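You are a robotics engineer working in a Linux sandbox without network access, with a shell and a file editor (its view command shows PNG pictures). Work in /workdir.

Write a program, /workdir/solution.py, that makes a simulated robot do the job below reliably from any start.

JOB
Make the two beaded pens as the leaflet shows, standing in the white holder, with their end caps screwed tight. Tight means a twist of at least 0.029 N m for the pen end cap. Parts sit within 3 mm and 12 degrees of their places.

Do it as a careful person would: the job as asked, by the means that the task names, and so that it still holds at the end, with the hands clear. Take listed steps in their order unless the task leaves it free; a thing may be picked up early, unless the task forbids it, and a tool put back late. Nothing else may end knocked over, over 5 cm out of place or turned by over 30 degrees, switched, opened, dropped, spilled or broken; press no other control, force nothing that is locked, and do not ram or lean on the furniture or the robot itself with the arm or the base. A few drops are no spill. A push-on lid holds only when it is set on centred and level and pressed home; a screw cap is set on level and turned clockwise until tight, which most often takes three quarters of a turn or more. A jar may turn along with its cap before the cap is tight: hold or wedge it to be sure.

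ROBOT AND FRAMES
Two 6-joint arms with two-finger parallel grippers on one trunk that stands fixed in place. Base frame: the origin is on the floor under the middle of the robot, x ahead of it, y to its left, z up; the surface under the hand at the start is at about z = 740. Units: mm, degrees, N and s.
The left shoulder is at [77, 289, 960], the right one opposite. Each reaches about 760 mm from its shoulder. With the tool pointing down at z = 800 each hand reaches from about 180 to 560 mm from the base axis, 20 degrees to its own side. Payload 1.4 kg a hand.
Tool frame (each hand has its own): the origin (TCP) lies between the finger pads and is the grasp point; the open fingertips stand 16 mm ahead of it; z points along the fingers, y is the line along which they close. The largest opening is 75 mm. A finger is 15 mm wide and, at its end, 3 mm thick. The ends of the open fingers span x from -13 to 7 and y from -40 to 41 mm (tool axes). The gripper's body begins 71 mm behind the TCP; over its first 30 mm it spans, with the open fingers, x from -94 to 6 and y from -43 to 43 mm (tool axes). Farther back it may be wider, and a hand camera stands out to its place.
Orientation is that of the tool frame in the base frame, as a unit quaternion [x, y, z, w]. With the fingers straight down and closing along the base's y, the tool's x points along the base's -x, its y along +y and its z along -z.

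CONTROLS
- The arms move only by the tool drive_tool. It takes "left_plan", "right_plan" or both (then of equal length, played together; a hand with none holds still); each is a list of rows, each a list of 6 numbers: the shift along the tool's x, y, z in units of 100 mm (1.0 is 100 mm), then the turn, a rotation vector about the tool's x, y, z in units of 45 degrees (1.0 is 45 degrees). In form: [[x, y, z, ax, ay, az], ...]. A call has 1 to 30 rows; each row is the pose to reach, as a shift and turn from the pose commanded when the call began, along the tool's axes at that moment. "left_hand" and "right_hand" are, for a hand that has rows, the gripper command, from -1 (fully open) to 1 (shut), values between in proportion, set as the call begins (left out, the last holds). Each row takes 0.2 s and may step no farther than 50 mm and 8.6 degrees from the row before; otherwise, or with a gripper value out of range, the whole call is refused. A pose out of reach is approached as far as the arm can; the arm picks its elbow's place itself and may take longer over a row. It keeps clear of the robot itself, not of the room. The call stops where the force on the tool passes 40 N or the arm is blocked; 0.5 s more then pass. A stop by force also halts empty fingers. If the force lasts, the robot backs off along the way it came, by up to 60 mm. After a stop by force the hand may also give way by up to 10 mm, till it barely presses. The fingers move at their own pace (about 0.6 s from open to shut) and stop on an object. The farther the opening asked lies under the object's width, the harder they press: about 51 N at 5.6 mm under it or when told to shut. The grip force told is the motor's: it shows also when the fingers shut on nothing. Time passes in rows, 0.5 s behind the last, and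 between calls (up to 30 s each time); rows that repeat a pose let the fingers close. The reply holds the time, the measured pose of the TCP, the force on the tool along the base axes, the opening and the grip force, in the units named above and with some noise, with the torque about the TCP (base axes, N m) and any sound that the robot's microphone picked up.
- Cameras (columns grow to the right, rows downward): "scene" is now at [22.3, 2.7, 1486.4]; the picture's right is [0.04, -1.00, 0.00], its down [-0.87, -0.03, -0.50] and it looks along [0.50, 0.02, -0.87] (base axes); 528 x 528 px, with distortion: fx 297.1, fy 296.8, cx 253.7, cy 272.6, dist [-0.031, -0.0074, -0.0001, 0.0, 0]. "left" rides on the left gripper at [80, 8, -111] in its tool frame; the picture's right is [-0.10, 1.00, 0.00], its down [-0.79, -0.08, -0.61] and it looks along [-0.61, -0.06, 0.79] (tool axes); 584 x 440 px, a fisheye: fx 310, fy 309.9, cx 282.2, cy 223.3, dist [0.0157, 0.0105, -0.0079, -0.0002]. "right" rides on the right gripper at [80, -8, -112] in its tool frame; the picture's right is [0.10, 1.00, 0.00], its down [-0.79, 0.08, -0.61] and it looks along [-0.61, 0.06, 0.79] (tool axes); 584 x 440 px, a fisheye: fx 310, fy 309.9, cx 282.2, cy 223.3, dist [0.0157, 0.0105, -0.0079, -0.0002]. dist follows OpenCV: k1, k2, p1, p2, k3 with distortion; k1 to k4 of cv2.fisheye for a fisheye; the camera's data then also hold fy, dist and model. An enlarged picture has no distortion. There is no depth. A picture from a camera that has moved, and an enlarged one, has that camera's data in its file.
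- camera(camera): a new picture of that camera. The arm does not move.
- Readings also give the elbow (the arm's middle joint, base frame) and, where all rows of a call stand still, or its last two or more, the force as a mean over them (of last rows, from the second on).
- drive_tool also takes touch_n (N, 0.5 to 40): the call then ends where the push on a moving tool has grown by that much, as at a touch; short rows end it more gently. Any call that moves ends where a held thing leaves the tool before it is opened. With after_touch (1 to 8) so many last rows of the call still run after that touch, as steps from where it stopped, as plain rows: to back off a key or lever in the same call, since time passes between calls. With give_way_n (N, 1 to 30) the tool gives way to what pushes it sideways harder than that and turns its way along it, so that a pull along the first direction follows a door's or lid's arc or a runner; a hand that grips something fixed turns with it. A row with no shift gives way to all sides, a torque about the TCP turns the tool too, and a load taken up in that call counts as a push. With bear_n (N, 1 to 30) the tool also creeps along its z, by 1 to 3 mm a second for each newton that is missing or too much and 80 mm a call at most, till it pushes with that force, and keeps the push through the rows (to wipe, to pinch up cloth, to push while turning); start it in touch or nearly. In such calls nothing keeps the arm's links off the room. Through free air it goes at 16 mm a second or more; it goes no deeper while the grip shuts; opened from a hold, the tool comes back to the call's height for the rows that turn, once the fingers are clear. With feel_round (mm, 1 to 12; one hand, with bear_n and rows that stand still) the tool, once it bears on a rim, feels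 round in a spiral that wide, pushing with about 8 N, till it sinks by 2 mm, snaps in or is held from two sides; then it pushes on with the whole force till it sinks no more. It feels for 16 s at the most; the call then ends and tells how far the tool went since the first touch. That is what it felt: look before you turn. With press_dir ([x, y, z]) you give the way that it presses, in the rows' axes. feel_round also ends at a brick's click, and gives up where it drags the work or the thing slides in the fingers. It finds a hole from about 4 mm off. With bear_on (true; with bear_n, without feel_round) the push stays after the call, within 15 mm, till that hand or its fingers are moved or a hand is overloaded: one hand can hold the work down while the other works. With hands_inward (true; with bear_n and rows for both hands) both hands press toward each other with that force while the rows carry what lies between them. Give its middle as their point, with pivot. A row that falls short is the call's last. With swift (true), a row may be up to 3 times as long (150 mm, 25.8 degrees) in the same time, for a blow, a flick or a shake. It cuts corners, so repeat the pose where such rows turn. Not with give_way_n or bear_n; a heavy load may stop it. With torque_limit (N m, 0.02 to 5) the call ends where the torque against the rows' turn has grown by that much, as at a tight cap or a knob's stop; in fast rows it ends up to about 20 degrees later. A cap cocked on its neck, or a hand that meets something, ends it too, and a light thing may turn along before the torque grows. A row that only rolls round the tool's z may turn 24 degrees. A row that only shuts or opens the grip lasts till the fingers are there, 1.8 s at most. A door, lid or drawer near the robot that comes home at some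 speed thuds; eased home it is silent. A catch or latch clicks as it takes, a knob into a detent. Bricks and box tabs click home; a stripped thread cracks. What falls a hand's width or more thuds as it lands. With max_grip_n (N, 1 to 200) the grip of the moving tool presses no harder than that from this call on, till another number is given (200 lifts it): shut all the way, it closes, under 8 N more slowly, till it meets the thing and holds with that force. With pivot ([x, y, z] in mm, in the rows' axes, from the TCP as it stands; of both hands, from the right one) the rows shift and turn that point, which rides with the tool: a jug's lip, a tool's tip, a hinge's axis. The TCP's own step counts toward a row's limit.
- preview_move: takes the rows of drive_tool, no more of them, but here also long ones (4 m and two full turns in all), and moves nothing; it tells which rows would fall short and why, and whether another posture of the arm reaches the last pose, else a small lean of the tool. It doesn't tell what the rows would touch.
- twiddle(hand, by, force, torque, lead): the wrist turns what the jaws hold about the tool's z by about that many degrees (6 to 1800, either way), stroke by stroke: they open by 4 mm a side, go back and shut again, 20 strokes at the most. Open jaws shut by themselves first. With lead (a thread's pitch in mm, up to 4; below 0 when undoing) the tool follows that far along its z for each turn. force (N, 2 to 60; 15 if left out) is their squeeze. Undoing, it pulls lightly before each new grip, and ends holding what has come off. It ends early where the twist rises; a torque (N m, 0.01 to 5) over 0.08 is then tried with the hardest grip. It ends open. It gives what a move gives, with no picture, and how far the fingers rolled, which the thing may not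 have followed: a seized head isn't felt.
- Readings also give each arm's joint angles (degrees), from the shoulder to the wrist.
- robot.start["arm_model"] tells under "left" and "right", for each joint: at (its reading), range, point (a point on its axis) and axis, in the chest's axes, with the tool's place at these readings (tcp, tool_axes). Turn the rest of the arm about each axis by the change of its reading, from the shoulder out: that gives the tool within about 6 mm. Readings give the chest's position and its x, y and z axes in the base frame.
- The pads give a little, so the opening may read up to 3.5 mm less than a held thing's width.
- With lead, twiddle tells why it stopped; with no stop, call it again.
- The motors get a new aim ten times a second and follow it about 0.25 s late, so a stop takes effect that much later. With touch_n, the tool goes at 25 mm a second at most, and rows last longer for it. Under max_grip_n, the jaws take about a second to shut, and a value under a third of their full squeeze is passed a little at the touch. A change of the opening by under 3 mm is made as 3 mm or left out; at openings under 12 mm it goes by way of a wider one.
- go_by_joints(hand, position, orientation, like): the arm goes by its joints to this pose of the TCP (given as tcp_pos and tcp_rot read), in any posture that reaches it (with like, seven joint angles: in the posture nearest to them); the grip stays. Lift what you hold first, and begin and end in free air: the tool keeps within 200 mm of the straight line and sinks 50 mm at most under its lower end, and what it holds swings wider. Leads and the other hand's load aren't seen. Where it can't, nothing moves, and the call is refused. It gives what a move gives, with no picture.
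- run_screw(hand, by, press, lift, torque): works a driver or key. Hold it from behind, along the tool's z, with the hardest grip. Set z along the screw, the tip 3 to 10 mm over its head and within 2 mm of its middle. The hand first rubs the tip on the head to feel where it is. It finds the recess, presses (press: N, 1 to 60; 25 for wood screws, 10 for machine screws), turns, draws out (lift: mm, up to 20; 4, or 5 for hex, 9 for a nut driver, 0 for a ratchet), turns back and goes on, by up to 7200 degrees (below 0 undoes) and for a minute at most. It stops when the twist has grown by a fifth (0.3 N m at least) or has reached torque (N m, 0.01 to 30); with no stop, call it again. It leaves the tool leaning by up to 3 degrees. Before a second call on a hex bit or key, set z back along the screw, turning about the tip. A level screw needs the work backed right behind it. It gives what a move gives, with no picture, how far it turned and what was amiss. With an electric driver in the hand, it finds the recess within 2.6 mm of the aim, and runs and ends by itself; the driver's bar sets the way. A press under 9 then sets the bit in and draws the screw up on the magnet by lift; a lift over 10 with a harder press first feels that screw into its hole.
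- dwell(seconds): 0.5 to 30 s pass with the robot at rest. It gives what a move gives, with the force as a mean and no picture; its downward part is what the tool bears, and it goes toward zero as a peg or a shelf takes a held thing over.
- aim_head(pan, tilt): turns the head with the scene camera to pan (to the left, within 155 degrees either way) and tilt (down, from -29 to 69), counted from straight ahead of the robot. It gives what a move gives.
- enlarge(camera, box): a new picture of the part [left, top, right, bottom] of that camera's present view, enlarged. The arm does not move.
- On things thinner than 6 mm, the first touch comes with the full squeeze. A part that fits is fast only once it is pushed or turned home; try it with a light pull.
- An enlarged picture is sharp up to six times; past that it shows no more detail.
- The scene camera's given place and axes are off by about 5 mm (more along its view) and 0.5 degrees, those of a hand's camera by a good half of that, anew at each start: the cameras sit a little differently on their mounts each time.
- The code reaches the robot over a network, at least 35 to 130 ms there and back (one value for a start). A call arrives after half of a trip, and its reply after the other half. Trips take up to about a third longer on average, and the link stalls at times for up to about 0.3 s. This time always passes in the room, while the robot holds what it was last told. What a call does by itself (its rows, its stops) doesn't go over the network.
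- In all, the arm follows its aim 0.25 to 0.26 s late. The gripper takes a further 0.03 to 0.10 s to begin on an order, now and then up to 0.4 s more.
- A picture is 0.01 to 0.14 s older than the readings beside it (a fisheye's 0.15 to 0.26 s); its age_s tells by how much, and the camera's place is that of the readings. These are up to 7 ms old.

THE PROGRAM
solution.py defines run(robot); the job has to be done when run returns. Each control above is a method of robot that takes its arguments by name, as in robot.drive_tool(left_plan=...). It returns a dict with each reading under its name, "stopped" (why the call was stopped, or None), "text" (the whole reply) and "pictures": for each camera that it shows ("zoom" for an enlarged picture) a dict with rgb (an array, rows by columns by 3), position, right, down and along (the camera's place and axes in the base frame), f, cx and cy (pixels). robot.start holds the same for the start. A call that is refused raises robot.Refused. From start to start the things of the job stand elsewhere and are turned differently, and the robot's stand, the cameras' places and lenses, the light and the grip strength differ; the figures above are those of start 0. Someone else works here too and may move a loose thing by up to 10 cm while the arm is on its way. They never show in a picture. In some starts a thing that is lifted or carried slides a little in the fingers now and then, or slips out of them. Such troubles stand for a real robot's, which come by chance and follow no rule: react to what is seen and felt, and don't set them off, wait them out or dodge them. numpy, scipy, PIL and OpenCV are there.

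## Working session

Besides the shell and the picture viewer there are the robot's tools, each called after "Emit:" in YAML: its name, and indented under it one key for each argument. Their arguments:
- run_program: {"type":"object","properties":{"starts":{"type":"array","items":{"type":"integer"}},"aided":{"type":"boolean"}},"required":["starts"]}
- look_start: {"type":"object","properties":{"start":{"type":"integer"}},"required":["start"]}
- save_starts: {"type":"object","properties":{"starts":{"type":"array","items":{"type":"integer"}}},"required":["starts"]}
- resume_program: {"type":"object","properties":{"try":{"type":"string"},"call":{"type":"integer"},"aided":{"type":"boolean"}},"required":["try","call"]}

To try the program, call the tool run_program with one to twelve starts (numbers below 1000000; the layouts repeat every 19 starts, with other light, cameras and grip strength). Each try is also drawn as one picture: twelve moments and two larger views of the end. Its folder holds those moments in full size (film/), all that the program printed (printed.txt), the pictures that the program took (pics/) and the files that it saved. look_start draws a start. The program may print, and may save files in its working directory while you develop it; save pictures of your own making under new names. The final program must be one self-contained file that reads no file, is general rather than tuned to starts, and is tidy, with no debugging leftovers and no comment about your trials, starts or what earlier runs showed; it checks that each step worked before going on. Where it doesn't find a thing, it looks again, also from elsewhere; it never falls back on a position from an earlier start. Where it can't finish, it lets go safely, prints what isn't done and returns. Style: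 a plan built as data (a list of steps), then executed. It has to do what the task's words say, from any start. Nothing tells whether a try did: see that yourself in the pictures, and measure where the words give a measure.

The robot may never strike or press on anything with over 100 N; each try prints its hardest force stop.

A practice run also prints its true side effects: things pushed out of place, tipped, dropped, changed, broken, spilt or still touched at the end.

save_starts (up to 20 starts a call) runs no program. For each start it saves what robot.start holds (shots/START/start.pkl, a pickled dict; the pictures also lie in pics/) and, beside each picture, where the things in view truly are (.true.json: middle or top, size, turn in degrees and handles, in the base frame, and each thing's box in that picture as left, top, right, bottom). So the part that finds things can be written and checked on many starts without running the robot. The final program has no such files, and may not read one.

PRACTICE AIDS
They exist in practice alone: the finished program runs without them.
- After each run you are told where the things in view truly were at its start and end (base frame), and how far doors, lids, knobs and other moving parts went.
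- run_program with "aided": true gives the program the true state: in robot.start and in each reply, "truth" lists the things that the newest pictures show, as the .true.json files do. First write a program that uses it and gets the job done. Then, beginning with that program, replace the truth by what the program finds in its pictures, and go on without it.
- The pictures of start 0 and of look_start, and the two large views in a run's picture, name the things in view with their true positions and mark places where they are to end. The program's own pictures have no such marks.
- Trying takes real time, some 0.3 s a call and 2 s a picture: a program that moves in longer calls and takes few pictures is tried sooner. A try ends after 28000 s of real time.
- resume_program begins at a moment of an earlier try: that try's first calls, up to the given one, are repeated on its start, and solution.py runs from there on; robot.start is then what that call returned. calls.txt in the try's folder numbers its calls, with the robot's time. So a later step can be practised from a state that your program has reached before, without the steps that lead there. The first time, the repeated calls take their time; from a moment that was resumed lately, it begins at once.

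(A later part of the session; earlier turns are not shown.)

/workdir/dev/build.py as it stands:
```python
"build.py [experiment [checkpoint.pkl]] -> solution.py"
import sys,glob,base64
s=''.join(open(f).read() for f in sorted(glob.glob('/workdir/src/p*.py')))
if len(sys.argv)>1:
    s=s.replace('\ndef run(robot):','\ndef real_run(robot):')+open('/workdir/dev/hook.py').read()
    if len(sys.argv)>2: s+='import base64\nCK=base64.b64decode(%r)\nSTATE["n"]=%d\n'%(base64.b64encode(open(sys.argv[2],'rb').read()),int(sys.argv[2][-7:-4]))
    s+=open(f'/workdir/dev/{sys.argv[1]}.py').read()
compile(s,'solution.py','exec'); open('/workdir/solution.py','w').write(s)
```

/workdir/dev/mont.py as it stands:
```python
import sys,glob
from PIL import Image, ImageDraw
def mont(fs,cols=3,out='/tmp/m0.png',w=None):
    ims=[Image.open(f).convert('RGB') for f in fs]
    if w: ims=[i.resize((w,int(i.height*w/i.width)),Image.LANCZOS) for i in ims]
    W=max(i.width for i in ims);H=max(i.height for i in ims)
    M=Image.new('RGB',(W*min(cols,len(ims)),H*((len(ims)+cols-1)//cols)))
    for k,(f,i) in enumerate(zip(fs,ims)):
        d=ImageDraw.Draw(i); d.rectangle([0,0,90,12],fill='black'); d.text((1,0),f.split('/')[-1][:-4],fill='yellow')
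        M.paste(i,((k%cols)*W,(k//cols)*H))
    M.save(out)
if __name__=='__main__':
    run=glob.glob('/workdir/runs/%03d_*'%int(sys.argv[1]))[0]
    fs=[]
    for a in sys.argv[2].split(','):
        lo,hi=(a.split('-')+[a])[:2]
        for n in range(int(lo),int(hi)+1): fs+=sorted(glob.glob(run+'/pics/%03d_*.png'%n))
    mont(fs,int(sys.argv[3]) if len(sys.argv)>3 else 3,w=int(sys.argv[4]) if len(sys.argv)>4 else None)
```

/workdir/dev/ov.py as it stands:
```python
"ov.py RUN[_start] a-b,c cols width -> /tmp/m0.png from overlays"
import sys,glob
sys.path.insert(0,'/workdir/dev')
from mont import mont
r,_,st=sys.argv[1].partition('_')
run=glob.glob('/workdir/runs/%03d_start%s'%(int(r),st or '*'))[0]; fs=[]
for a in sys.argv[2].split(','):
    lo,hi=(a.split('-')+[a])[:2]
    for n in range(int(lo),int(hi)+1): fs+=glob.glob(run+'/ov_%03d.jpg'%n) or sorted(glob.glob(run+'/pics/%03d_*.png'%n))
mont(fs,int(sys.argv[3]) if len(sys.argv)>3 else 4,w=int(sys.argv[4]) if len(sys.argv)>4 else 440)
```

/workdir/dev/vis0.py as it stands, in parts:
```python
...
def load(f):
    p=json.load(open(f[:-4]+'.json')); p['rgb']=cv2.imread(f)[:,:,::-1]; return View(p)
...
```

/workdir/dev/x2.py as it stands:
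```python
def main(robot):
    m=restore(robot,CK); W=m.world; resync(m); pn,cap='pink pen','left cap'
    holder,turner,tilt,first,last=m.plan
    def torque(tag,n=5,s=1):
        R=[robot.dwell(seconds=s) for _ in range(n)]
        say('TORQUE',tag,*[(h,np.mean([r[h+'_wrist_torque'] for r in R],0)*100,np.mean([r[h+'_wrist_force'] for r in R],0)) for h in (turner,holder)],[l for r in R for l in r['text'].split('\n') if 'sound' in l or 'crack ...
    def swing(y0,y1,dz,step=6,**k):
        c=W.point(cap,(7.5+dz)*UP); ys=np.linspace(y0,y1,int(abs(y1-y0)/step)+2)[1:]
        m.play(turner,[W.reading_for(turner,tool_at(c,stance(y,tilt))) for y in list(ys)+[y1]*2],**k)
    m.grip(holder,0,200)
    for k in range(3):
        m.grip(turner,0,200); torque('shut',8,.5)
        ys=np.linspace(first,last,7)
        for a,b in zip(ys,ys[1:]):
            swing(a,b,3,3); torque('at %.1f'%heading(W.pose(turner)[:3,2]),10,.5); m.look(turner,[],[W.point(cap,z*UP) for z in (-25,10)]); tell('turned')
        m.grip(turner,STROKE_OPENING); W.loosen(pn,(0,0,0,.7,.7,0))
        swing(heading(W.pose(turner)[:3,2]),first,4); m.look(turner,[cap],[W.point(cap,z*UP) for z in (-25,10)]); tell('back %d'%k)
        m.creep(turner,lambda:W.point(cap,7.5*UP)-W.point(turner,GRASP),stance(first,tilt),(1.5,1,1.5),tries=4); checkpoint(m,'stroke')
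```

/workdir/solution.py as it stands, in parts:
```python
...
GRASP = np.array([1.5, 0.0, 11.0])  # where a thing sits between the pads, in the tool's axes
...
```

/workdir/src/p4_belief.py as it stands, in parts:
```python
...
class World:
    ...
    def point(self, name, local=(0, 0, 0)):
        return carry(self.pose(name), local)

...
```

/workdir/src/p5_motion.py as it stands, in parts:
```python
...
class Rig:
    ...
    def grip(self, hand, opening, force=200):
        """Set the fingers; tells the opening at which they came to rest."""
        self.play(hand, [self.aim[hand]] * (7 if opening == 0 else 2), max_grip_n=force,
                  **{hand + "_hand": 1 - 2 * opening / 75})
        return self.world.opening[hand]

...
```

```bash
cd /workdir && python3 - <<'E'
import pickle,re,collections
for run in ('013','015','016'):
    R=pickle.load(open(f'/workdir/runs/{run}_start2/rec.pkl','rb')); C=collections.Counter()
    for n,kw,r in R:
        for l in r['text'].split('\n'):
            C[re.sub(r'[-\d.]+','#',l)[:110]]+=1
    print(run,[(k,v) for k,v in C.items() if not re.match('left_|right_|chest|head|time',k)])
E
grep "play left [2-6] " runs/016_start2/log.txt | cut -c1-200 | head -30; python3 dev/ov.py 016 750-1010 6 300; ls runs/016_start2 | head -30
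```

```text
013 [('# times; it has an f, cx and cy of its own', 18), ("left joints allow a turn about the tool's z of: [#, #]", 86), ("right joints allow a turn about the tool's z of: [#, #]", 8), ('taken', 3)]
015 [("left joints allow a turn about the tool's z of: [#, #]", 51), ('# times; it has an f, cx and cy of its own', 10), ('stopped in row # (left hand): the torque grew by the amount asked; the commanded pose is now the measured one', 8)]
016 [("left joints allow a turn about the tool's z of: [#, #]", 32), ("right joints allow a turn about the tool's z of: [#, #]", 1), ('# times; it has an f, cx and cy of its own', 21)]
763 1008.4 play left 6  at [497.4 120.  910.7] err [-0.36  1.23 -2.82] 0.7 F [-0.7, 0.7, 0.0] w 10.7 49.9  
775 1020.8 play left 6  at [497.9 120.4 910.7] err [-0.54  1.17 -2.85] 0.6 F [-1.6, -0.1, 0.1] w 10.7 50.0  
787 1033.2 play left 6  at [498.9 120.7 910.6] err [-0.45  1.09 -3.03] 0.4 F [-1.2, 0.2, -0.6] w 10.7 49.7  
799 1045.6 play left 6  at [498.9 120.5 910.8] err [-1.08  0.78 -2.78] 0.9 F [-0.5, 0.8, -0.1] w 10.7 50.0  
811 1058.0 play left 6  at [500.  120.8 910.6] err [-0.88  1.01 -3.03] 0.6 F [-0.2, -0.2, 0.4] w 10.7 50.0  
823 1070.3 play left 6  at [500.2 120.4 910.7] err [-1.55  0.77 -3.01] 0.6 F [-1.5, 0.6, -0.4] w 10.7 49.4  
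835 1082.1 play left 2 {'max_grip_n': 200, 'left_hand': 0.31} at [500.2 119.8 910.8] err [-1.55  0.17 -2.91] 0.4 F [-0.1, -1.0, 0.4] w 25.5 0.1  
838 1086.7 play left 3  at [496.7 119.6 909.8] err [-0.99  2.97 -6.69] 0.8 F [0.4, 0.6, 0.2] w 25.5 0.0  
848 1099.0 play left 6  at [497.1 120.9 909.6] err [-0.9   1.58 -3.93] 0.8 F [-0.5, 0.9, -0.6] w 10.7 50.0  
860 1111.4 play left 6  at [497.6 121.  909.5] err [-1.18  1.26 -4.  ] 0.7 F [-1.7, 0.2, 0.2] w 10.7 50.2  
872 1123.9 play left 6  at [498.6 121.6 909.6] err [-0.99  1.62 -4.01] 0.9 F [-0.9, 0.8, 0.5] w 10.7 49.8  
884 1136.3 play left 6  at [499.5 121.6 909.9] err [-0.9   1.43 -3.79] 0.9 F [-1.7, -0.2, 1.0] w 10.7 49.7  
896 1148.7 play left 6  at [500.4 121.8 909.4] err [-0.79  1.57 -4.26] 0.9 F [-1.5, 0.2, 0.0] w 10.7 50.6  
908 1161.1 play left 6  at [500.4 121.9 909.8] err [-1.55  1.73 -3.85] 0.8 F [-2.3, 0.3, -0.1] w 10.7 50.2  
920 1172.9 play left 2 {'max_grip_n': 200, 'left_hand': 0.31} at [500.9 122.  909.8] err [-1.15  1.83 -3.85] 0.6 F [-0.6, 0.0, -0.8] w 25.9 0.0  
923 1177.5 play left 3  at [496.6 119.5 911.3] err [-1.59  2.51 -5.03] 0.7 F [-0.2, -0.1, -1.1] w 25.9 0.1  
933 1189.8 play left 6  at [497.2 121.  911.1] err [-1.39  1.58 -2.42] 1.0 F [-0.5, 0.2, 0.4] w 10.4 49.5  
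945 1202.2 play left 6  at [498.3 121.7 911.1] err [-1.04  1.83 -2.5 ] 0.8 F [-0.5, 0.8, 0.1] w 10.4 50.0  
957 1214.7 play left 6  at [498.5 121.4 911. ] err [-1.54  1.27 -2.64] 0.9 F [-1.2, 0.3, -0.2] w 10.4 49.5  
969 1227.1 play left 6  at [500.  122.4 910.8] err [-0.85  2.16 -2.87] 0.9 F [-3.5, -0.2, 0.3] w 10.4 50.4  
981 1239.6 play left 6  at [500.4 121.7 910.9] err [-1.24  1.29 -2.7 ] 0.7 F [-0.6, -1.0, 0.1] w 10.4 50.2  
993 1252.0 play left 6  at [500.9 121.2 911.3] err [-1.7   0.94 -2.37] 0.5 F [-1.8, 1.0, 0.3] w 10.4 50.1  
1005 1263.9 play left 2 {'max_grip_n': 200, 'left_hand': 0.31} at [500.9 121.  911.6] err [-1.6   0.74 -2.17] 0.2 F [-0.4, 0.7, -1.1] w 26.3 0.0  
1008 1268.4 play left 3  at [497.  120.8 909.6] err [-1.55  4.32 -7.01] 0.7 F [0.1, 0.8, -0.1] w 26.3 0.0  
1009 1269.6 play left 3  at [497.6 119.6 910.6] err [-1.81  4.56 -6.99] 0.6 F [0.1, 0.5, -0.7] w 26.3 0.0  
calls.txt
ck_1009.pkl
ck_838.pkl
ck_923.pkl
film
film.png
log.txt
ov_1007.jpg
ov_837.jpg
ov_922.jpg
pics
printed.txt
rec.pkl
solution.py
```

```bash
cd /workdir && python3 - <<'E'
p='dev/x2.py'; s=open(p).read()
s=s.replace("""*[(h,np.mean([r[h+'_wrist_torque'] for r in R],0)*100,np.mean([r[h+'_wrist_force'] for r in R],0)) for h in (turner,holder)]""","""np.array([100*(np.mean([r[h+'_wrist_torque'] for r in R],0)+np.cross(W.point(h)-W.point(h,GRASP),np.mean([r[h+'_mean force'] for r in R],0))/1000)[2] for h in (turner,holder)])""")
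s=s.replace("range(3)","range(7)").replace("np.linspace(first,last,7)","np.linspace(first,last,3)").replace("    m.grip(holder,0,200)\n","").replace("; torque('shut',8,.5)","").replace("swing(a,b,3,3)","swing(a,b,5,3)")
open(p,'w').write(s)
E
python3 dev/build.py x2 runs/016_start2/ck_1009.pkl 2>&1 | tail -1; sed -i 's/int(sys.argv\[2\]\[-7:-4\])/int(sys.argv[2].split("_")[-1][:-4])/' dev/build.py;  python3 dev/build.py x2 runs/016_start2/ck_1009.pkl
```

```text
(no output)
```

Emit:
resume_program:
  try: "runs/016_start2"
  call: 1009
  aided: true

```text
start 2: the program ran to its end; ended at 1538 s after 220 calls; force stops 0; side effects: bead pen pink is still touched; picture: runs/017_start2/film.png
truly, at the start (base frame, mm): pen holder middle [488.0, 78.0, 760.0], turned 78.0 degrees; beadable pen middle [344.0, 128.0, 764.0], turned -83.0 degrees; round bead middle [537.0, 310.0, 769.0], turned -69.0 degrees; faceted bead middle [376.0, -201.0, 769.0], turned -120.0 degrees; flower bead middle [500.0, 238.0, 774.0], turned -69.0 degrees; round bead middle [483.0, -136.0, 769.0], turned -120.0 degrees; beadable pen middle [387.0, 133.0, 764.0], turned -83.0 degrees; round bead middle [428.0, -231.0, 769.0], turned -120.0 degrees; star bead middle [431.0, -106.0, 774.0], turned -120.0 degrees; faceted bead middle [557.0, 258.0, 769.0], turned -69.0 degrees; round bead middle [462.0, 340.0, 769.0], turned -69.0 degrees; pen end cap middle [481.0, 289.0, 769.0], turned -69.0 degrees; pen end cap middle [455.0, -183.0, 769.0], turned -120.0 degrees; short divider middle [390.0, -620.0, 764.0], turned -90.0 degrees; long divider middle [430.0, -620.0, 764.0], turned -90.0 degrees; short divider middle [470.0, -620.0, 764.0], turned -90.0 degrees
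truly, at the end (base frame, mm): pen holder middle [489.0, 78.0, 760.0], turned 78.0 degrees; beadable pen middle [498.0, 118.0, 822.0], turned -51.0 degrees; round bead middle [498.0, 118.0, 833.0], turned -107.0 degrees; faceted bead middle [498.0, 118.0, 847.0], turned -95.0 degrees; flower bead middle [498.0, 119.0, 866.0], turned -44.0 degrees; round bead middle [499.0, 118.0, 885.0], turned -116.0 degrees; beadable pen middle [387.0, 133.0, 764.0], turned -159.0 degrees; star bead middle [431.0, -105.0, 774.0], turned -120.0 degrees; faceted bead middle [556.0, 259.0, 769.0], turned -69.0 degrees; round bead middle [461.0, 340.0, 769.0], turned -70.0 degrees; pen end cap middle [499.0, 118.0, 898.0], turned -29.0 degrees; pen rest middle [365.0, 134.0, 752.0], turned -83.0 degrees; pin board middle [508.0, 299.0, 754.0], turned -69.0 degrees; cube bead middle [517.0, 361.0, 768.0], turned -70.0 degrees; heart bead middle [403.0, -153.0, 774.0], turned -120.0 degrees; pen leaflet middle [723.0, 295.0, 873.0], turned -84.0 degrees
```

```bash
cd /workdir && grep -v "fit .* OK" runs/017_start2/log.txt | sed "s/holder \[48[0-9.]*, 78.0\] yaw 78.0 tilt 0 z 740.0 |//; s/array//g; s/le pen \[[0-9., ]*\]//; s/nd cap \[[0-9., ]*\]//" | grep -v "play .* [2-6]  \|play left 2 \|CHECK"| cut -c1-150
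```

```text
1010 1271.8 play left 7 {'max_grip_n': 200, 'left_hand': 1.0} at [497.  119.  910.8] err [-2.41  4.06 -6.89] 0.6 F [-0.8, 0.9, 0.8] w 10.7 50.0  
1011 1274.9 play left 13  at [499.1 122.4 910.6] err [-1.14  2.45 -4.88] 1.2 F [-1.2, 0.2, -0.3] w 10.4 49.8  
1021 1285.5 TORQUE at -71.8 [ 4.78 -2.69] []
1022 1285.5 TRUTH turned   yaw -44.0 tilt 0 z 746.0 |  yaw 131.0 tilt 0 z 892.0 |
1023 1288.7 play left 13  at [500.8 122.1 910.8] err [-1.81  1.96 -4.76] 1.0 F [-2.0, 0.1, -0.1] w 10.4 50.3  
1033 1299.4 TORQUE at -102.8 [ 5.53 -2.88] []
1034 1299.4 TRUTH turned   yaw -44.0 tilt 0 z 746.0 |  yaw 101.0 tilt 0 z 892.0 |
1036 1303.8 play left 13  at [496.3 121.2 909.1] err [-1.64  2.39 -5.6 ] 0.8 F [0.8, 0.1, 1.1] w 26.3 0.1  
1037 1303.8 TRUTH back 0   yaw -44.0 tilt 0 z 746.0 |  yaw 102.0 tilt 0 z 892.0 |
1042 1310.8 play left 7 {'max_grip_n': 200, 'left_hand': 1.0} at [498.7 118.3 913.1] err [-2.45  0.5  -1.07] 0.4 F [-0.4, 0.3, 0.5] w 10.7 49.7  
1043 1314.0 play left 13  at [499.4 120.5 912.7] err [-0.72  0.01 -2.52] 0.9 F [-1.2, -0.5, -0.1] w 10.0 50.4  
1053 1324.5 TORQUE at -71.2 [ 7.18 -2.23] []
1054 1324.5 TRUTH turned   yaw -44.0 tilt 0 z 746.0 |  yaw 86.0 tilt 0 z 892.0 |
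1055 1327.8 play left 13  at [500.6 120.4 912.9] err [-1.97 -0.09 -2.64] 0.5 F [-1.7, -0.2, -0.6] w 10.4 50.2  
1065 1338.3 TORQUE at -102.6 [ 6.13 -3.41] []
1066 1338.3 TRUTH turned   yaw -44.0 tilt 0 z 746.0 |  yaw 56.0 tilt 0 z 892.0 |
1068 1342.7 play left 13  at [496.7 121.8 908.4] err [-1.16  2.56 -6.35] 0.8 F [0.2, 0.6, -0.1] w 26.3 0.0  
1069 1342.7 TRUTH back 1   yaw -44.0 tilt 0 z 746.0 |  yaw 56.0 tilt 0 z 892.0 |
1073 1348.6 play left 7 {'max_grip_n': 200, 'left_hand': 1.0} at [498.1 118.9 912. ] err [-0.92  0.92 -1.61] 0.6 F [-1.7, 1.1, 0.1] w 10.7 50.0  
1074 1351.8 play left 13  at [499.2 122.2 911.9] err [-0.79  1.76 -3.29] 0.9 F [-0.8, -0.4, -1.2] w 10.4 49.9  
1084 1362.3 TORQUE at -71.8 [ 6.82 -4.68] []
1085 1362.3 TRUTH turned   yaw -44.0 tilt 0 z 746.0 |  yaw 42.0 tilt 0 z 892.0 |
1086 1365.6 play left 13  at [501.3 121.5 912. ] err [-1.26  0.98 -3.51] 1.0 F [-1.6, 0.6, -0.2] w 10.4 50.2  
1096 1376.1 TORQUE at -102.3 [ 7.43 -4.76] []
1097 1376.1 TRUTH turned   yaw -45.0 tilt 0 z 746.0 |  yaw 13.0 tilt 0 z 892.0 |
1099 1380.5 play left 13  at [496.9 121.2 908.7] err [-0.99  2.11 -6.02] 0.8 F [1.2, 0.4, 0.8] w 26.3 0.2  
1100 1380.5 TRUTH back 2   yaw -45.0 tilt 0 z 746.0 |  yaw 13.0 tilt 0 z 892.0 |
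1105 1387.8 play left 7 {'max_grip_n': 200, 'left_hand': 1.0} at [498.3 118.5 911.3] err [-0.92  1.17 -1.35] 0.3 F [-0.4, 0.6, 0.3] w 10.7 50.1  
1106 1390.9 play left 13  at [499.7 122.5 910.9] err [-0.74  2.06 -4.34] 1.2 F [0.1, -0.9, -0.7] w 10.4 50.3  
1116 1401.4 TORQUE at -71.4 [ 8.38 -6.54] []
1117 1401.4 TRUTH turned   yaw -45.0 tilt 0 z 746.0 |  yaw -2.0 tilt 0 z 892.0 |
1118 1404.7 play left 13  at [501.7 121.6 911.4] err [-1.22  1.04 -4.2 ] 1.0 F [-1.5, -0.3, 0.1] w 10.7 50.6  
1128 1415.2 TORQUE at -102.6 [11.1  -5.64] []
1129 1415.2 TRUTH turned   yaw -50.0 tilt 1 z 746.0 |  yaw -20.0 tilt 1 z 892.0 |
1131 1419.7 play left 13  at [496.3 121.5 908.3] err [-1.95  2.38 -6.49] 0.9 F [0.9, 0.6, 0.4] w 25.5 0.0  
1132 1419.7 TRUTH back 3   yaw -50.0 tilt 1 z 746.0 |  yaw -19.0 tilt 1 z 892.0 |
1136 1425.5 play left 7 {'max_grip_n': 200, 'left_hand': 1.0} at [499.  119.3 910.4] err [-1.94  0.54 -1.12] 0.2 F [0.7, 0.0, 0.9] w 10.4 49.8  
1137 1428.7 play left 13  at [499.6 121.8 910.8] err [-1.54  0.99 -4.58] 1.1 F [-0.4, -0.3, -0.6] w 10.7 50.1  
1147 1439.2 TORQUE at -71.9 [ 6.84 -5.81] []
1148 1439.2 TRUTH turned   yaw -50.0 tilt 0 z 746.0 |  yaw -21.0 tilt 0 z 892.0 |
1149 1442.4 play left 13  at [501.9 122.4 911. ] err [-1.65  1.6  -4.63] 1.2 F [-1.9, 0.7, -0.6] w 10.7 50.1  
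1159 1453.0 TORQUE at -102.4 [10.95 -8.1 ] []
1160 1453.0 TRUTH turned   yaw -50.0 tilt 0 z 746.0 |  yaw -23.0 tilt 0 z 892.0 |
1162 1457.5 play left 13  at [497.2 120.8 908.7] err [-1.66  1.32 -5.98] 0.8 F [1.2, -1.1, 0.6] w 25.5 0.1  
1163 1457.5 TRUTH back 4   yaw -50.0 tilt 0 z 746.0 |  yaw -23.0 tilt 0 z 892.0 |
1168 1464.4 play left 7 {'max_grip_n': 200, 'left_hand': 1.0} at [499.2 118.6 911.9] err [-1.75  0.49 -2.29] 0.3 F [0.1, 0.7, 0.4] w 10.4 49.7  
1169 1467.6 play left 13  at [500.1 121.8 911.9] err [-1.04  0.71 -3.37] 0.9 F [-1.1, 0.1, -0.4] w 10.7 49.6  
1179 1478.2 TORQUE at -71.9 [ 8.76 -6.51] []
1180 1478.2 TRUTH turned   yaw -51.0 tilt 0 z 746.0 |  yaw -24.0 tilt 0 z 892.0 |
1181 1481.4 play left 13  at [501.6 122.7 911.8] err [-1.84  1.66 -3.67] 1.2 F [-1.4, -0.5, -0.3] w 10.4 49.7  
1191 1491.9 TORQUE at -102.0 [11.61 -8.56] []
1192 1491.9 TRUTH turned   yaw -51.0 tilt 1 z 746.0 |  yaw -26.0 tilt 1 z 892.0 |
1194 1496.7 play left 13  at [496.7 121.5 907.8] err [-2.03  1.79 -6.86] 1.0 F [1.6, -0.1, 0.4] w 25.5 0.0  
1195 1496.7 TRUTH back 5   yaw -51.0 tilt 1 z 746.0 |  yaw -26.0 tilt 1 z 892.0 |
1200 1503.8 play left 7 {'max_grip_n': 200, 'left_hand': 1.0} at [498.3 119.8 909.3] err [-1.29  0.41 -4.12] 0.7 F [0.8, 0.1, 0.6] w 10.4 50.5  
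1201 1507.0 play left 13  at [499.3 123.8 909.3] err [-1.78  2.55 -5.96] 1.3 F [-0.4, -0.1, -0.8] w 10.7 50.9  
1211 1517.5 TORQUE at -72.0 [ 8.64 -8.54] []
1212 1517.5 TRUTH turned   yaw -51.0 tilt 0 z 746.0 |  yaw -28.0 tilt 0 z 892.0 |
1213 1520.7 play left 13  at [501.7 123.5 909.8] err [-1.69  2.19 -5.71] 1.3 F [-1.3, 0.0, -1.1] w 10.4 49.7  
1223 1531.3 TORQUE at -102.6 [11.16 -8.21] []
1224 1531.3 TRUTH turned   yaw -52.0 tilt 1 z 746.0 |  yaw -29.0 tilt 1 z 892.0 |
1226 1535.7 play left 13  at [497.5 121.2 908. ] err [-1.3   1.13 -6.72] 0.8 F [1.3, 0.4, 0.4] w 26.3 0.0  
1227 1535.7 TRUTH back 6   yaw -51.0 tilt 1 z 746.0 |  yaw -29.0 tilt 1 z 892.0 |
```

```bash
cd /workdir && python3 - <<'E'
import cv2,numpy as np,json
ims=[]
for s in range(19):
    im=cv2.imread(f'shots/{s}/pics/000_scene.png')[120:380,90:440].copy(); cv2.putText(im,str(s),(3,16),0,.6,(0,255,255),2); ims.append(im)
ims.append(ims[0]*0)
cv2.imwrite('/tmp/m0.png',np.vstack([np.hstack(ims[i:i+5]) for i in range(0,20,5)]))
for s in range(19):
    T=json.load(open(f'shots/{s}/pics/000_scene.true.json'))['things']
    print(s,[(t['name'],t['centre'],t['size'],t['yaw']) for t in T if 'leaflet' in t['name']][:2], sorted(set(t['name'] for t in T if not any(k in t['name'] for k in('bead','pen ','pin board')))))
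E
```

```text
0 [] []
1 [] []
2 [] ['long divider', 'short divider']
3 [] []
4 [] ['short divider']
5 [] []
6 [('capsule leaflet', [404.0, -361.0, 873.0], [420.0, 193.0, 265.0], 45.0)] ['capsule leaflet']
7 [] []
8 [] ['short divider']
9 [] []
10 [] ['short divider']
11 [] []
12 [] []
13 [] []
14 [] []
15 [] ['long divider', 'short divider']
16 [] []
17 [] []
18 [] ['long divider', 'short divider']
```

View /tmp/m0.png

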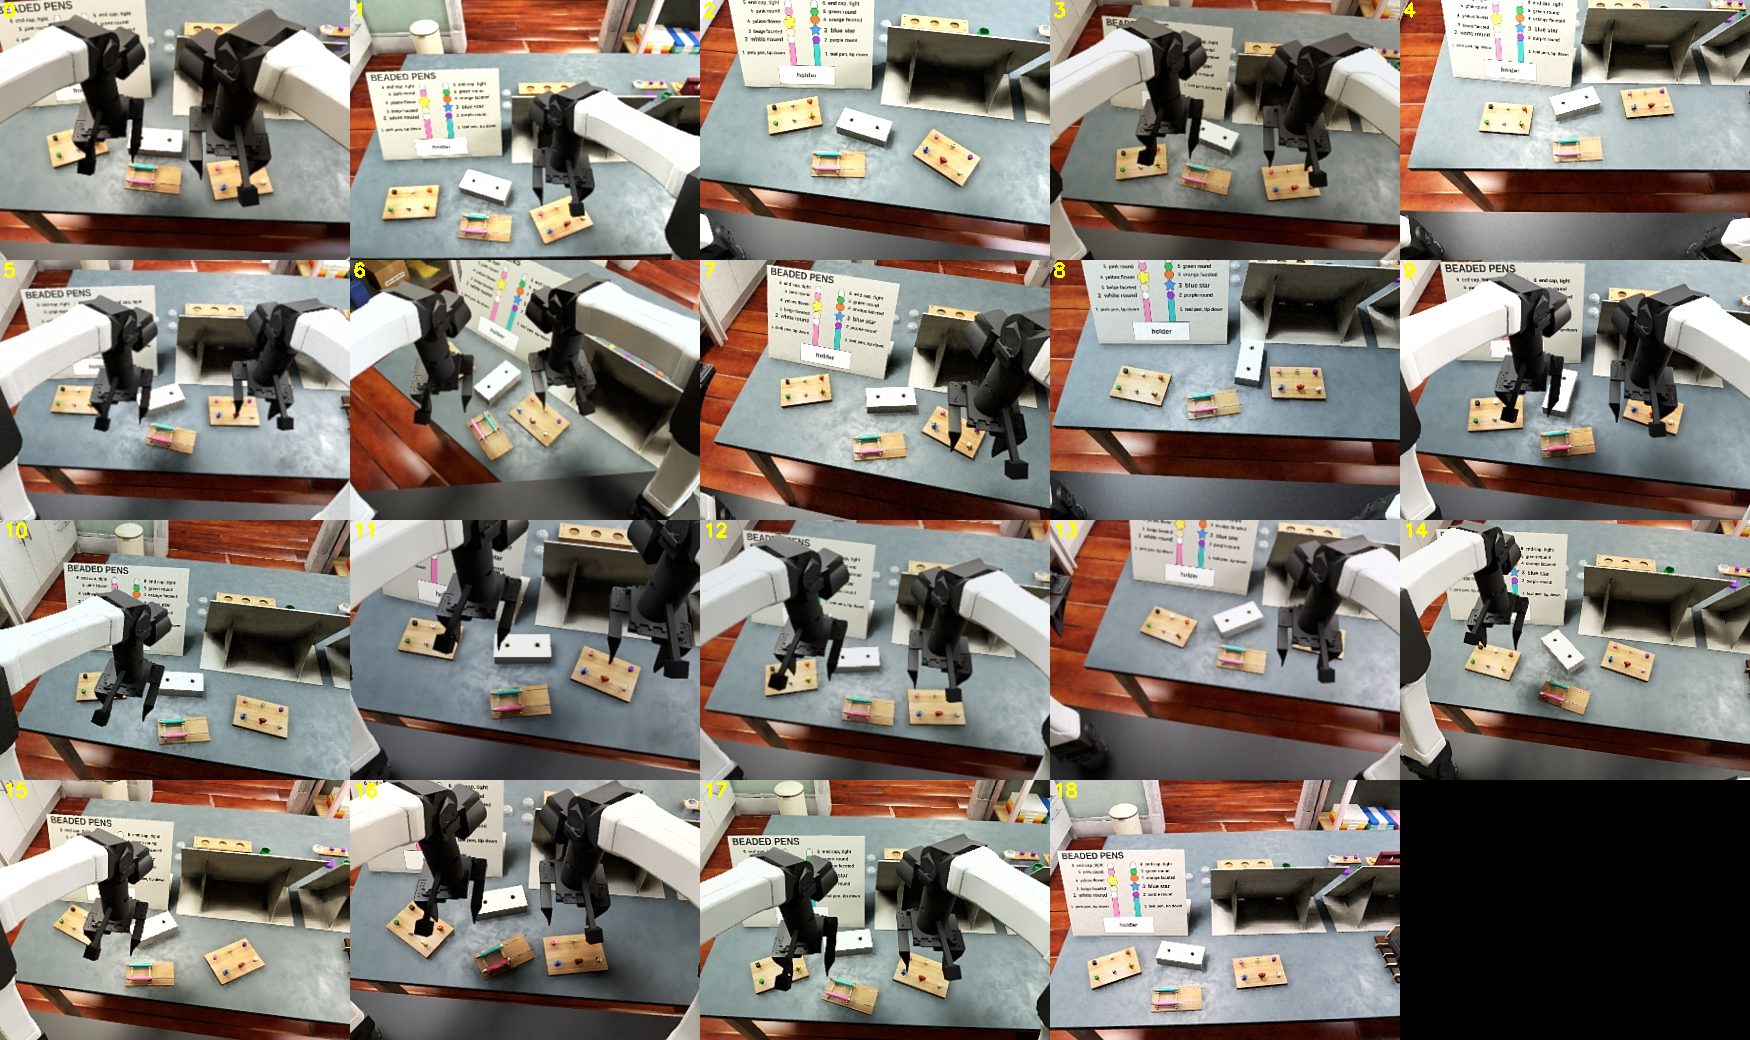

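```bash
cd /workdir; wc -l src/* dev/*; cat src/p1_geometry.py src/p2_models.py
```

```text
   137 src/p1_geometry.py
    95 src/p2_models.py
   193 src/p3_vision.py
   207 src/p4_belief.py
   189 src/p5_motion.py
   159 src/p6_postures.py
   143 src/p8_skills.py
     8 dev/build.py
    28 dev/cal1.pkl
    57 dev/cal1.py
    52 dev/cal2.py
    20 dev/e1.py
    19 dev/e2.py
    35 dev/e3.py
    18 dev/e4.py
    37 dev/fake.py
    74 dev/hook.py
    28 dev/hues.py
    31 dev/ik2.py
    27 dev/kin.py
    58 dev/lib0.py
    18 dev/mont.py
    43 dev/off.py
    10 dev/ov.py
    12 dev/t1.py
    11 dev/t2.py
    33 dev/t3.py
    43 dev/t4.py
    61 dev/t5.py
    12 dev/t6.py
    10 dev/t7.py
    46 dev/vis0.py
    12 dev/x1.py
    17 dev/x2.py
  1943 total
import copy
import functools
import itertools
from dataclasses import dataclass

import cv2
import numpy as np
from scipy.ndimage import gaussian_filter1d
from scipy.spatial import ConvexHull
from scipy.spatial.distance import cdist
from scipy.spatial.transform import Rotation

# ---------------------------------------------------------------- geometry (mm, degrees)

UP = np.array([0.0, 0.0, 1.0])


def turn(x=0.0, y=0.0, z=0.0):
    """The rotation matrix of a rotation vector."""
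    return cv2.Rodrigues(np.radians(np.array([x, y, z], float)))[0]


def frame(pos=(0, 0, 0), rot=None):
    pose = np.eye(4)
    pose[:3, 3] = pos
    if rot is not None:
        pose[:3, :3] = rot
    return pose


def inverse(pose):
    return frame(-pose[:3, 3] @ pose[:3, :3], pose[:3, :3].T)


def twist(six):
    """A pose from a shift and a rotation vector."""
    return frame(six[:3], turn(*six[3:]))


def untwist(pose):
    return np.r_[pose[:3, 3], Rotation.from_matrix(pose[:3, :3]).as_rotvec(degrees=True)]


def swivel(point, rotation):
    """The motion that turns by a rotation vector about a point."""
    rot = turn(*rotation)
    return frame(point - rot @ point, rot)


def carry(pose, points):
    return np.asarray(points, float) @ pose[:3, :3].T + pose[:3, 3]


def unit(v):
    return v / (np.linalg.norm(v, axis=-1, keepdims=True) + 1e-12)


def heading(v):
    return np.degrees(np.arctan2(v[1], v[0]))


def wrap(angle, period=360):
    return (angle + period / 2) % period - period / 2


def aligning(a, b):
    """The smallest rotation that takes direction a to direction b."""
    axis = np.cross(unit(a), unit(b))
    return turn(*unit(axis) * np.degrees(np.arctan2(np.linalg.norm(axis), unit(a) @ unit(b))))


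def stance(yaw, tilt):
    """A tool orientation: fingers down, then leaning by tilt toward the heading yaw."""
    return turn(z=yaw) @ turn(y=-tilt) @ np.diag([-1.0, 1.0, -1.0])


class Solid:
    """A convex body, with the paint by which it shows in a picture."""

    def __init__(self, points, paint=None):
        points = np.asarray(points, float)
        hull = ConvexHull(points)
        self.points = points[hull.vertices]
        self.planes = np.unique(hull.equations.round(5), axis=0)
        self.middle = (points.min(0) + points.max(0)) / 2
        self.radius = np.linalg.norm(points - self.middle, axis=1).max()
        self.paint = paint

    def placed(self, pose):
        """The same body in other axes."""
        other = copy.copy(self)
        other.points, other.middle = carry(pose, self.points), carry(pose, self.middle)
        other.planes = self.planes @ inverse(pose)
        return other

    def distance(self, points):
        """How far the points lie outside it, at least."""
        return (points @ self.planes[:, :3].T + self.planes[:, 3]).max(1)

    def rim(self, eye, step):
        """Points on the outline as seen from the eye, and the outward directions there."""
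        ahead = -self.planes[np.argmax(self.planes @ np.r_[eye, 1]), :3]
        side = unit(np.cross(ahead, [0.31, 0.57, 0.76]))
        rays = self.points - eye
        flat = rays @ np.c_[side, np.cross(ahead, side)] / (rays @ ahead)[:, None]
        ring = self.points[cv2.convexHull(np.float32(flat * 1000), returnPoints=False)[:, 0]]
        edges = np.roll(ring, -1, axis=0) - ring
        normals = unit(np.cross(ring - eye, edges))
        normals *= np.sign(((ring - self.points.mean(0)) * normals).sum(1))[:, None]
        ends = np.cumsum(np.linalg.norm(edges, axis=1))
        along = np.arange(step / 2, ends[-1], step)
        k = np.searchsorted(ends, along)
        return ring[k] + edges[k] - unit(edges[k]) * (ends[k] - along)[:, None], normals[k]

    def covers(self, eye, points, margin=0.0, behind=False):
        """Which points it hides from the eye; with behind, also those in front of it."""
        hit = np.zeros(len(points), bool)
        rays = points - eye
        near = np.linalg.norm(np.cross(unit(rays), self.middle - eye), axis=1) < self.radius + margin
        gap = self.planes @ np.r_[eye, 1] - margin
        rate = rays[near] @ self.planes[:, :3].T
        cut = -gap / np.where(rate == 0, 1e-12, rate)
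        enter = np.where(rate < 0, cut, 0).max(1)
        leave = np.where(rate >= 0, cut, 9.0 if behind else 1.0).min(1)
        hit[near] = enter < np.minimum(leave, 9.0 if behind else 1.0)
        return hit


def block(xs, ys, zs, paint=None):
    return Solid(list(itertools.product(xs, ys, zs)), paint)


def lathe(profile, paint=None, sides=24, spin=0.0, at=(0, 0)):
    """A body of revolution about z from (radius, height) pairs."""
    angles = np.radians(spin + np.arange(sides) * 360 / sides)
    return Solid([(at[0] + r * np.cos(a), at[1] + r * np.sin(a), z)
                  for r, z in profile for a in angles], paint)


# ---------------------------------------------------------------- what the things look like

TABLE = 740.0
PINS = [(x, y) for y in (-30, 30) for x in (-55, 0, 55)]
SEAT = 22.0         # a part's foot over the table, on its pin
HOLDER_TOP = 40.0
HOLES = (40.0, -40.0)
HOLE_FLOOR = 6.0
BARREL_TOP = 80.0   # along a pen, from its tip
ROD_TOP = 152.0


def slab(x, y, height, paint):
    """A block of which only the top face is looked for."""
    return [block((-x, x), (-y, y), (height - 0.05, height), paint), block((-x, x), (-y, y), (0, height - 0.1))]


def round_bead(paint):
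    return [lathe([(np.sqrt(7.5 ** 2 - z * z), 7 + z) for z in 7 * np.sin(np.linspace(-1.4, 1.4, 13))], paint)]


def faceted_bead(paint, sides):
    return [lathe([(4.5, 0), (8.2, 4.1), (8.2, 9.9), (4.5, 14)], paint, sides)]


def five_armed_bead(paint, arm, spin, height):
    """A flat bead on a tube; arm holds the corners of one arm, pointing up from the middle."""
    arms = [Solid(np.array(arm) @ turn(y=spin + 72 * k).T + [0, 0, height], paint) for k in range(5)]
    return arms + [lathe([(3.45, 0), (3.45, 24)], "metal")]


STAR_ARM = [(x * k, y, z * k) for x, z in ((0, -1), (3.6, 4.95), (0, 12.2), (-3.6, 4.95))
            for y, k in ((-4, 0.82), (-1.4, 1), (1.4, 1), (4, 0.82))]
PETAL = [(r * np.cos(a), y, 7.15 + r * np.sin(a)) for a in np.arange(12) * np.pi / 6
         for r, y in ((4.85, 0), (4.3, -2.3), (4.3, 2.3))] + [(0, -4, 0), (0, 4, 0), (0, 0, -1)]
CAP = [lathe([(5.6, 0), (6, 0.5), (6, 8), (5.2, 10.8), (3.2, 12.8), (0.5, 13.5)], "metal")]


@dataclass
class Part:
    solids: list
    height: float
    width: float        # between the pads
    hold: float         # the height at which it is held
    flats: tuple = ()   # headings of the hand, in its own axes, at which the pads meet flat faces


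PARTS = {
    "white round": Part(round_bead("metal"), 14, 15, 7),
    "pink round": Part(round_bead("pink"), 14, 15, 7),
    "purple round": Part(round_bead("purple"), 14, 15, 7),
    "green round": Part(round_bead("green"), 14, 15, 7),
    "beige faceted": Part(faceted_bead("metal", 6), 14, 14.2, 7, tuple(range(0, 360, 60))),
    "orange faceted": Part(faceted_bead("orange", 8), 14, 15.1, 7, tuple(np.arange(22.5, 360, 45))),
    "blue star": Part(five_armed_bead("blue", STAR_ARM, 0, 11.3), 24, 8, 11, (0, 180)),
    "yellow flower": Part(five_armed_bead("yellow", PETAL, -90, 12), 24, 8, 11, (0, 180)),
    "left cap": Part(CAP, 13.5, 12, 6.5),
    "right cap": Part(CAP, 13.5, 12, 6.5),
    "spare heart": Part([block((-11, 11), (-4, 4), (0, 24))], 24, 8, 12),
    "spare cube": Part([block((-6, 6), (-6, 6), (0, 12))], 12, 12, 6),
}
BOARDS = {  # what stands on each pin
    "left board": ["green round", "left cap", "yellow flower", "spare cube", "white round", "orange faceted"],
    "right board": ["blue star", "spare heart", "beige faceted", "pink round", "right cap", "purple round"],
}
BOARD = slab(80, 55, 15, "wood") + [lathe([(4, 15), (4, SEAT)], at=pin, sides=8) for pin in PINS]
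REST = slab(75, 40, 6, "wood") + [block((x - 3, x + 3), (-36, 36), (6, 18)) for x in (-55, 0)]
PENS_AT_REST = {name: frame((-73, y, 24), turn(y=90)) for name, y in (("pink pen", -22), ("teal pen", 22))}
HOLDER = slab(75, 35, HOLDER_TOP, "white") + [lathe([(9, HOLDER_TOP + 0.1), (9, HOLDER_TOP + 0.15)], "dark",
                                                    at=(x, 0)) for x in HOLES]


def pen(paint):
    return [lathe([(0.9, 0), (3.3, 4), (5.9, 12)], "metal"), lathe([(6, 12), (6, 76)], paint),
            lathe([(6, 76), (6, 79.4), (5.4, BARREL_TOP)], "metal"),
            lathe([(1.05, BARREL_TOP), (1.05, ROD_TOP - 7)], "metal", sides=12),
            lathe([(1.05, ROD_TOP - 7.5), (1.05, ROD_TOP - 1.1), (0.3, ROD_TOP)], "metal", sides=12)]


FINGER = [(16, -4.8, 5.8, 1.9), (15, -5.6, 6.6, 2.3), (4, -16.2, 7.2, 3.8), (-12.3, -26, 8, 5.9),
          (-40, -46, 8, 17.3), (-71, -78, 8, 30)]  # z, x from, x to, thickness


@functools.lru_cache(maxsize=64)
def fingers(opening, paint=None):
    """Both fingers and the gripper's body, in the tool's axes."""
    solids = [block((-94, 8), (-43, 43), (-101, -71))]
    for side in (-1, 1):
        rings = np.array([[(x, side * (opening / 2 + y), z) for x in (x0, x1) for y in (0, thick)]
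                          for z, x0, x1, thick in FINGER])
        solids += [Solid(np.vstack(rings[:4]), paint), Solid(np.vstack([rings[3] + 0.5 * UP, rings[4]]), paint),
                   Solid(np.vstack([rings[4] + 0.5 * UP, rings[5]]))]
    return solids
```

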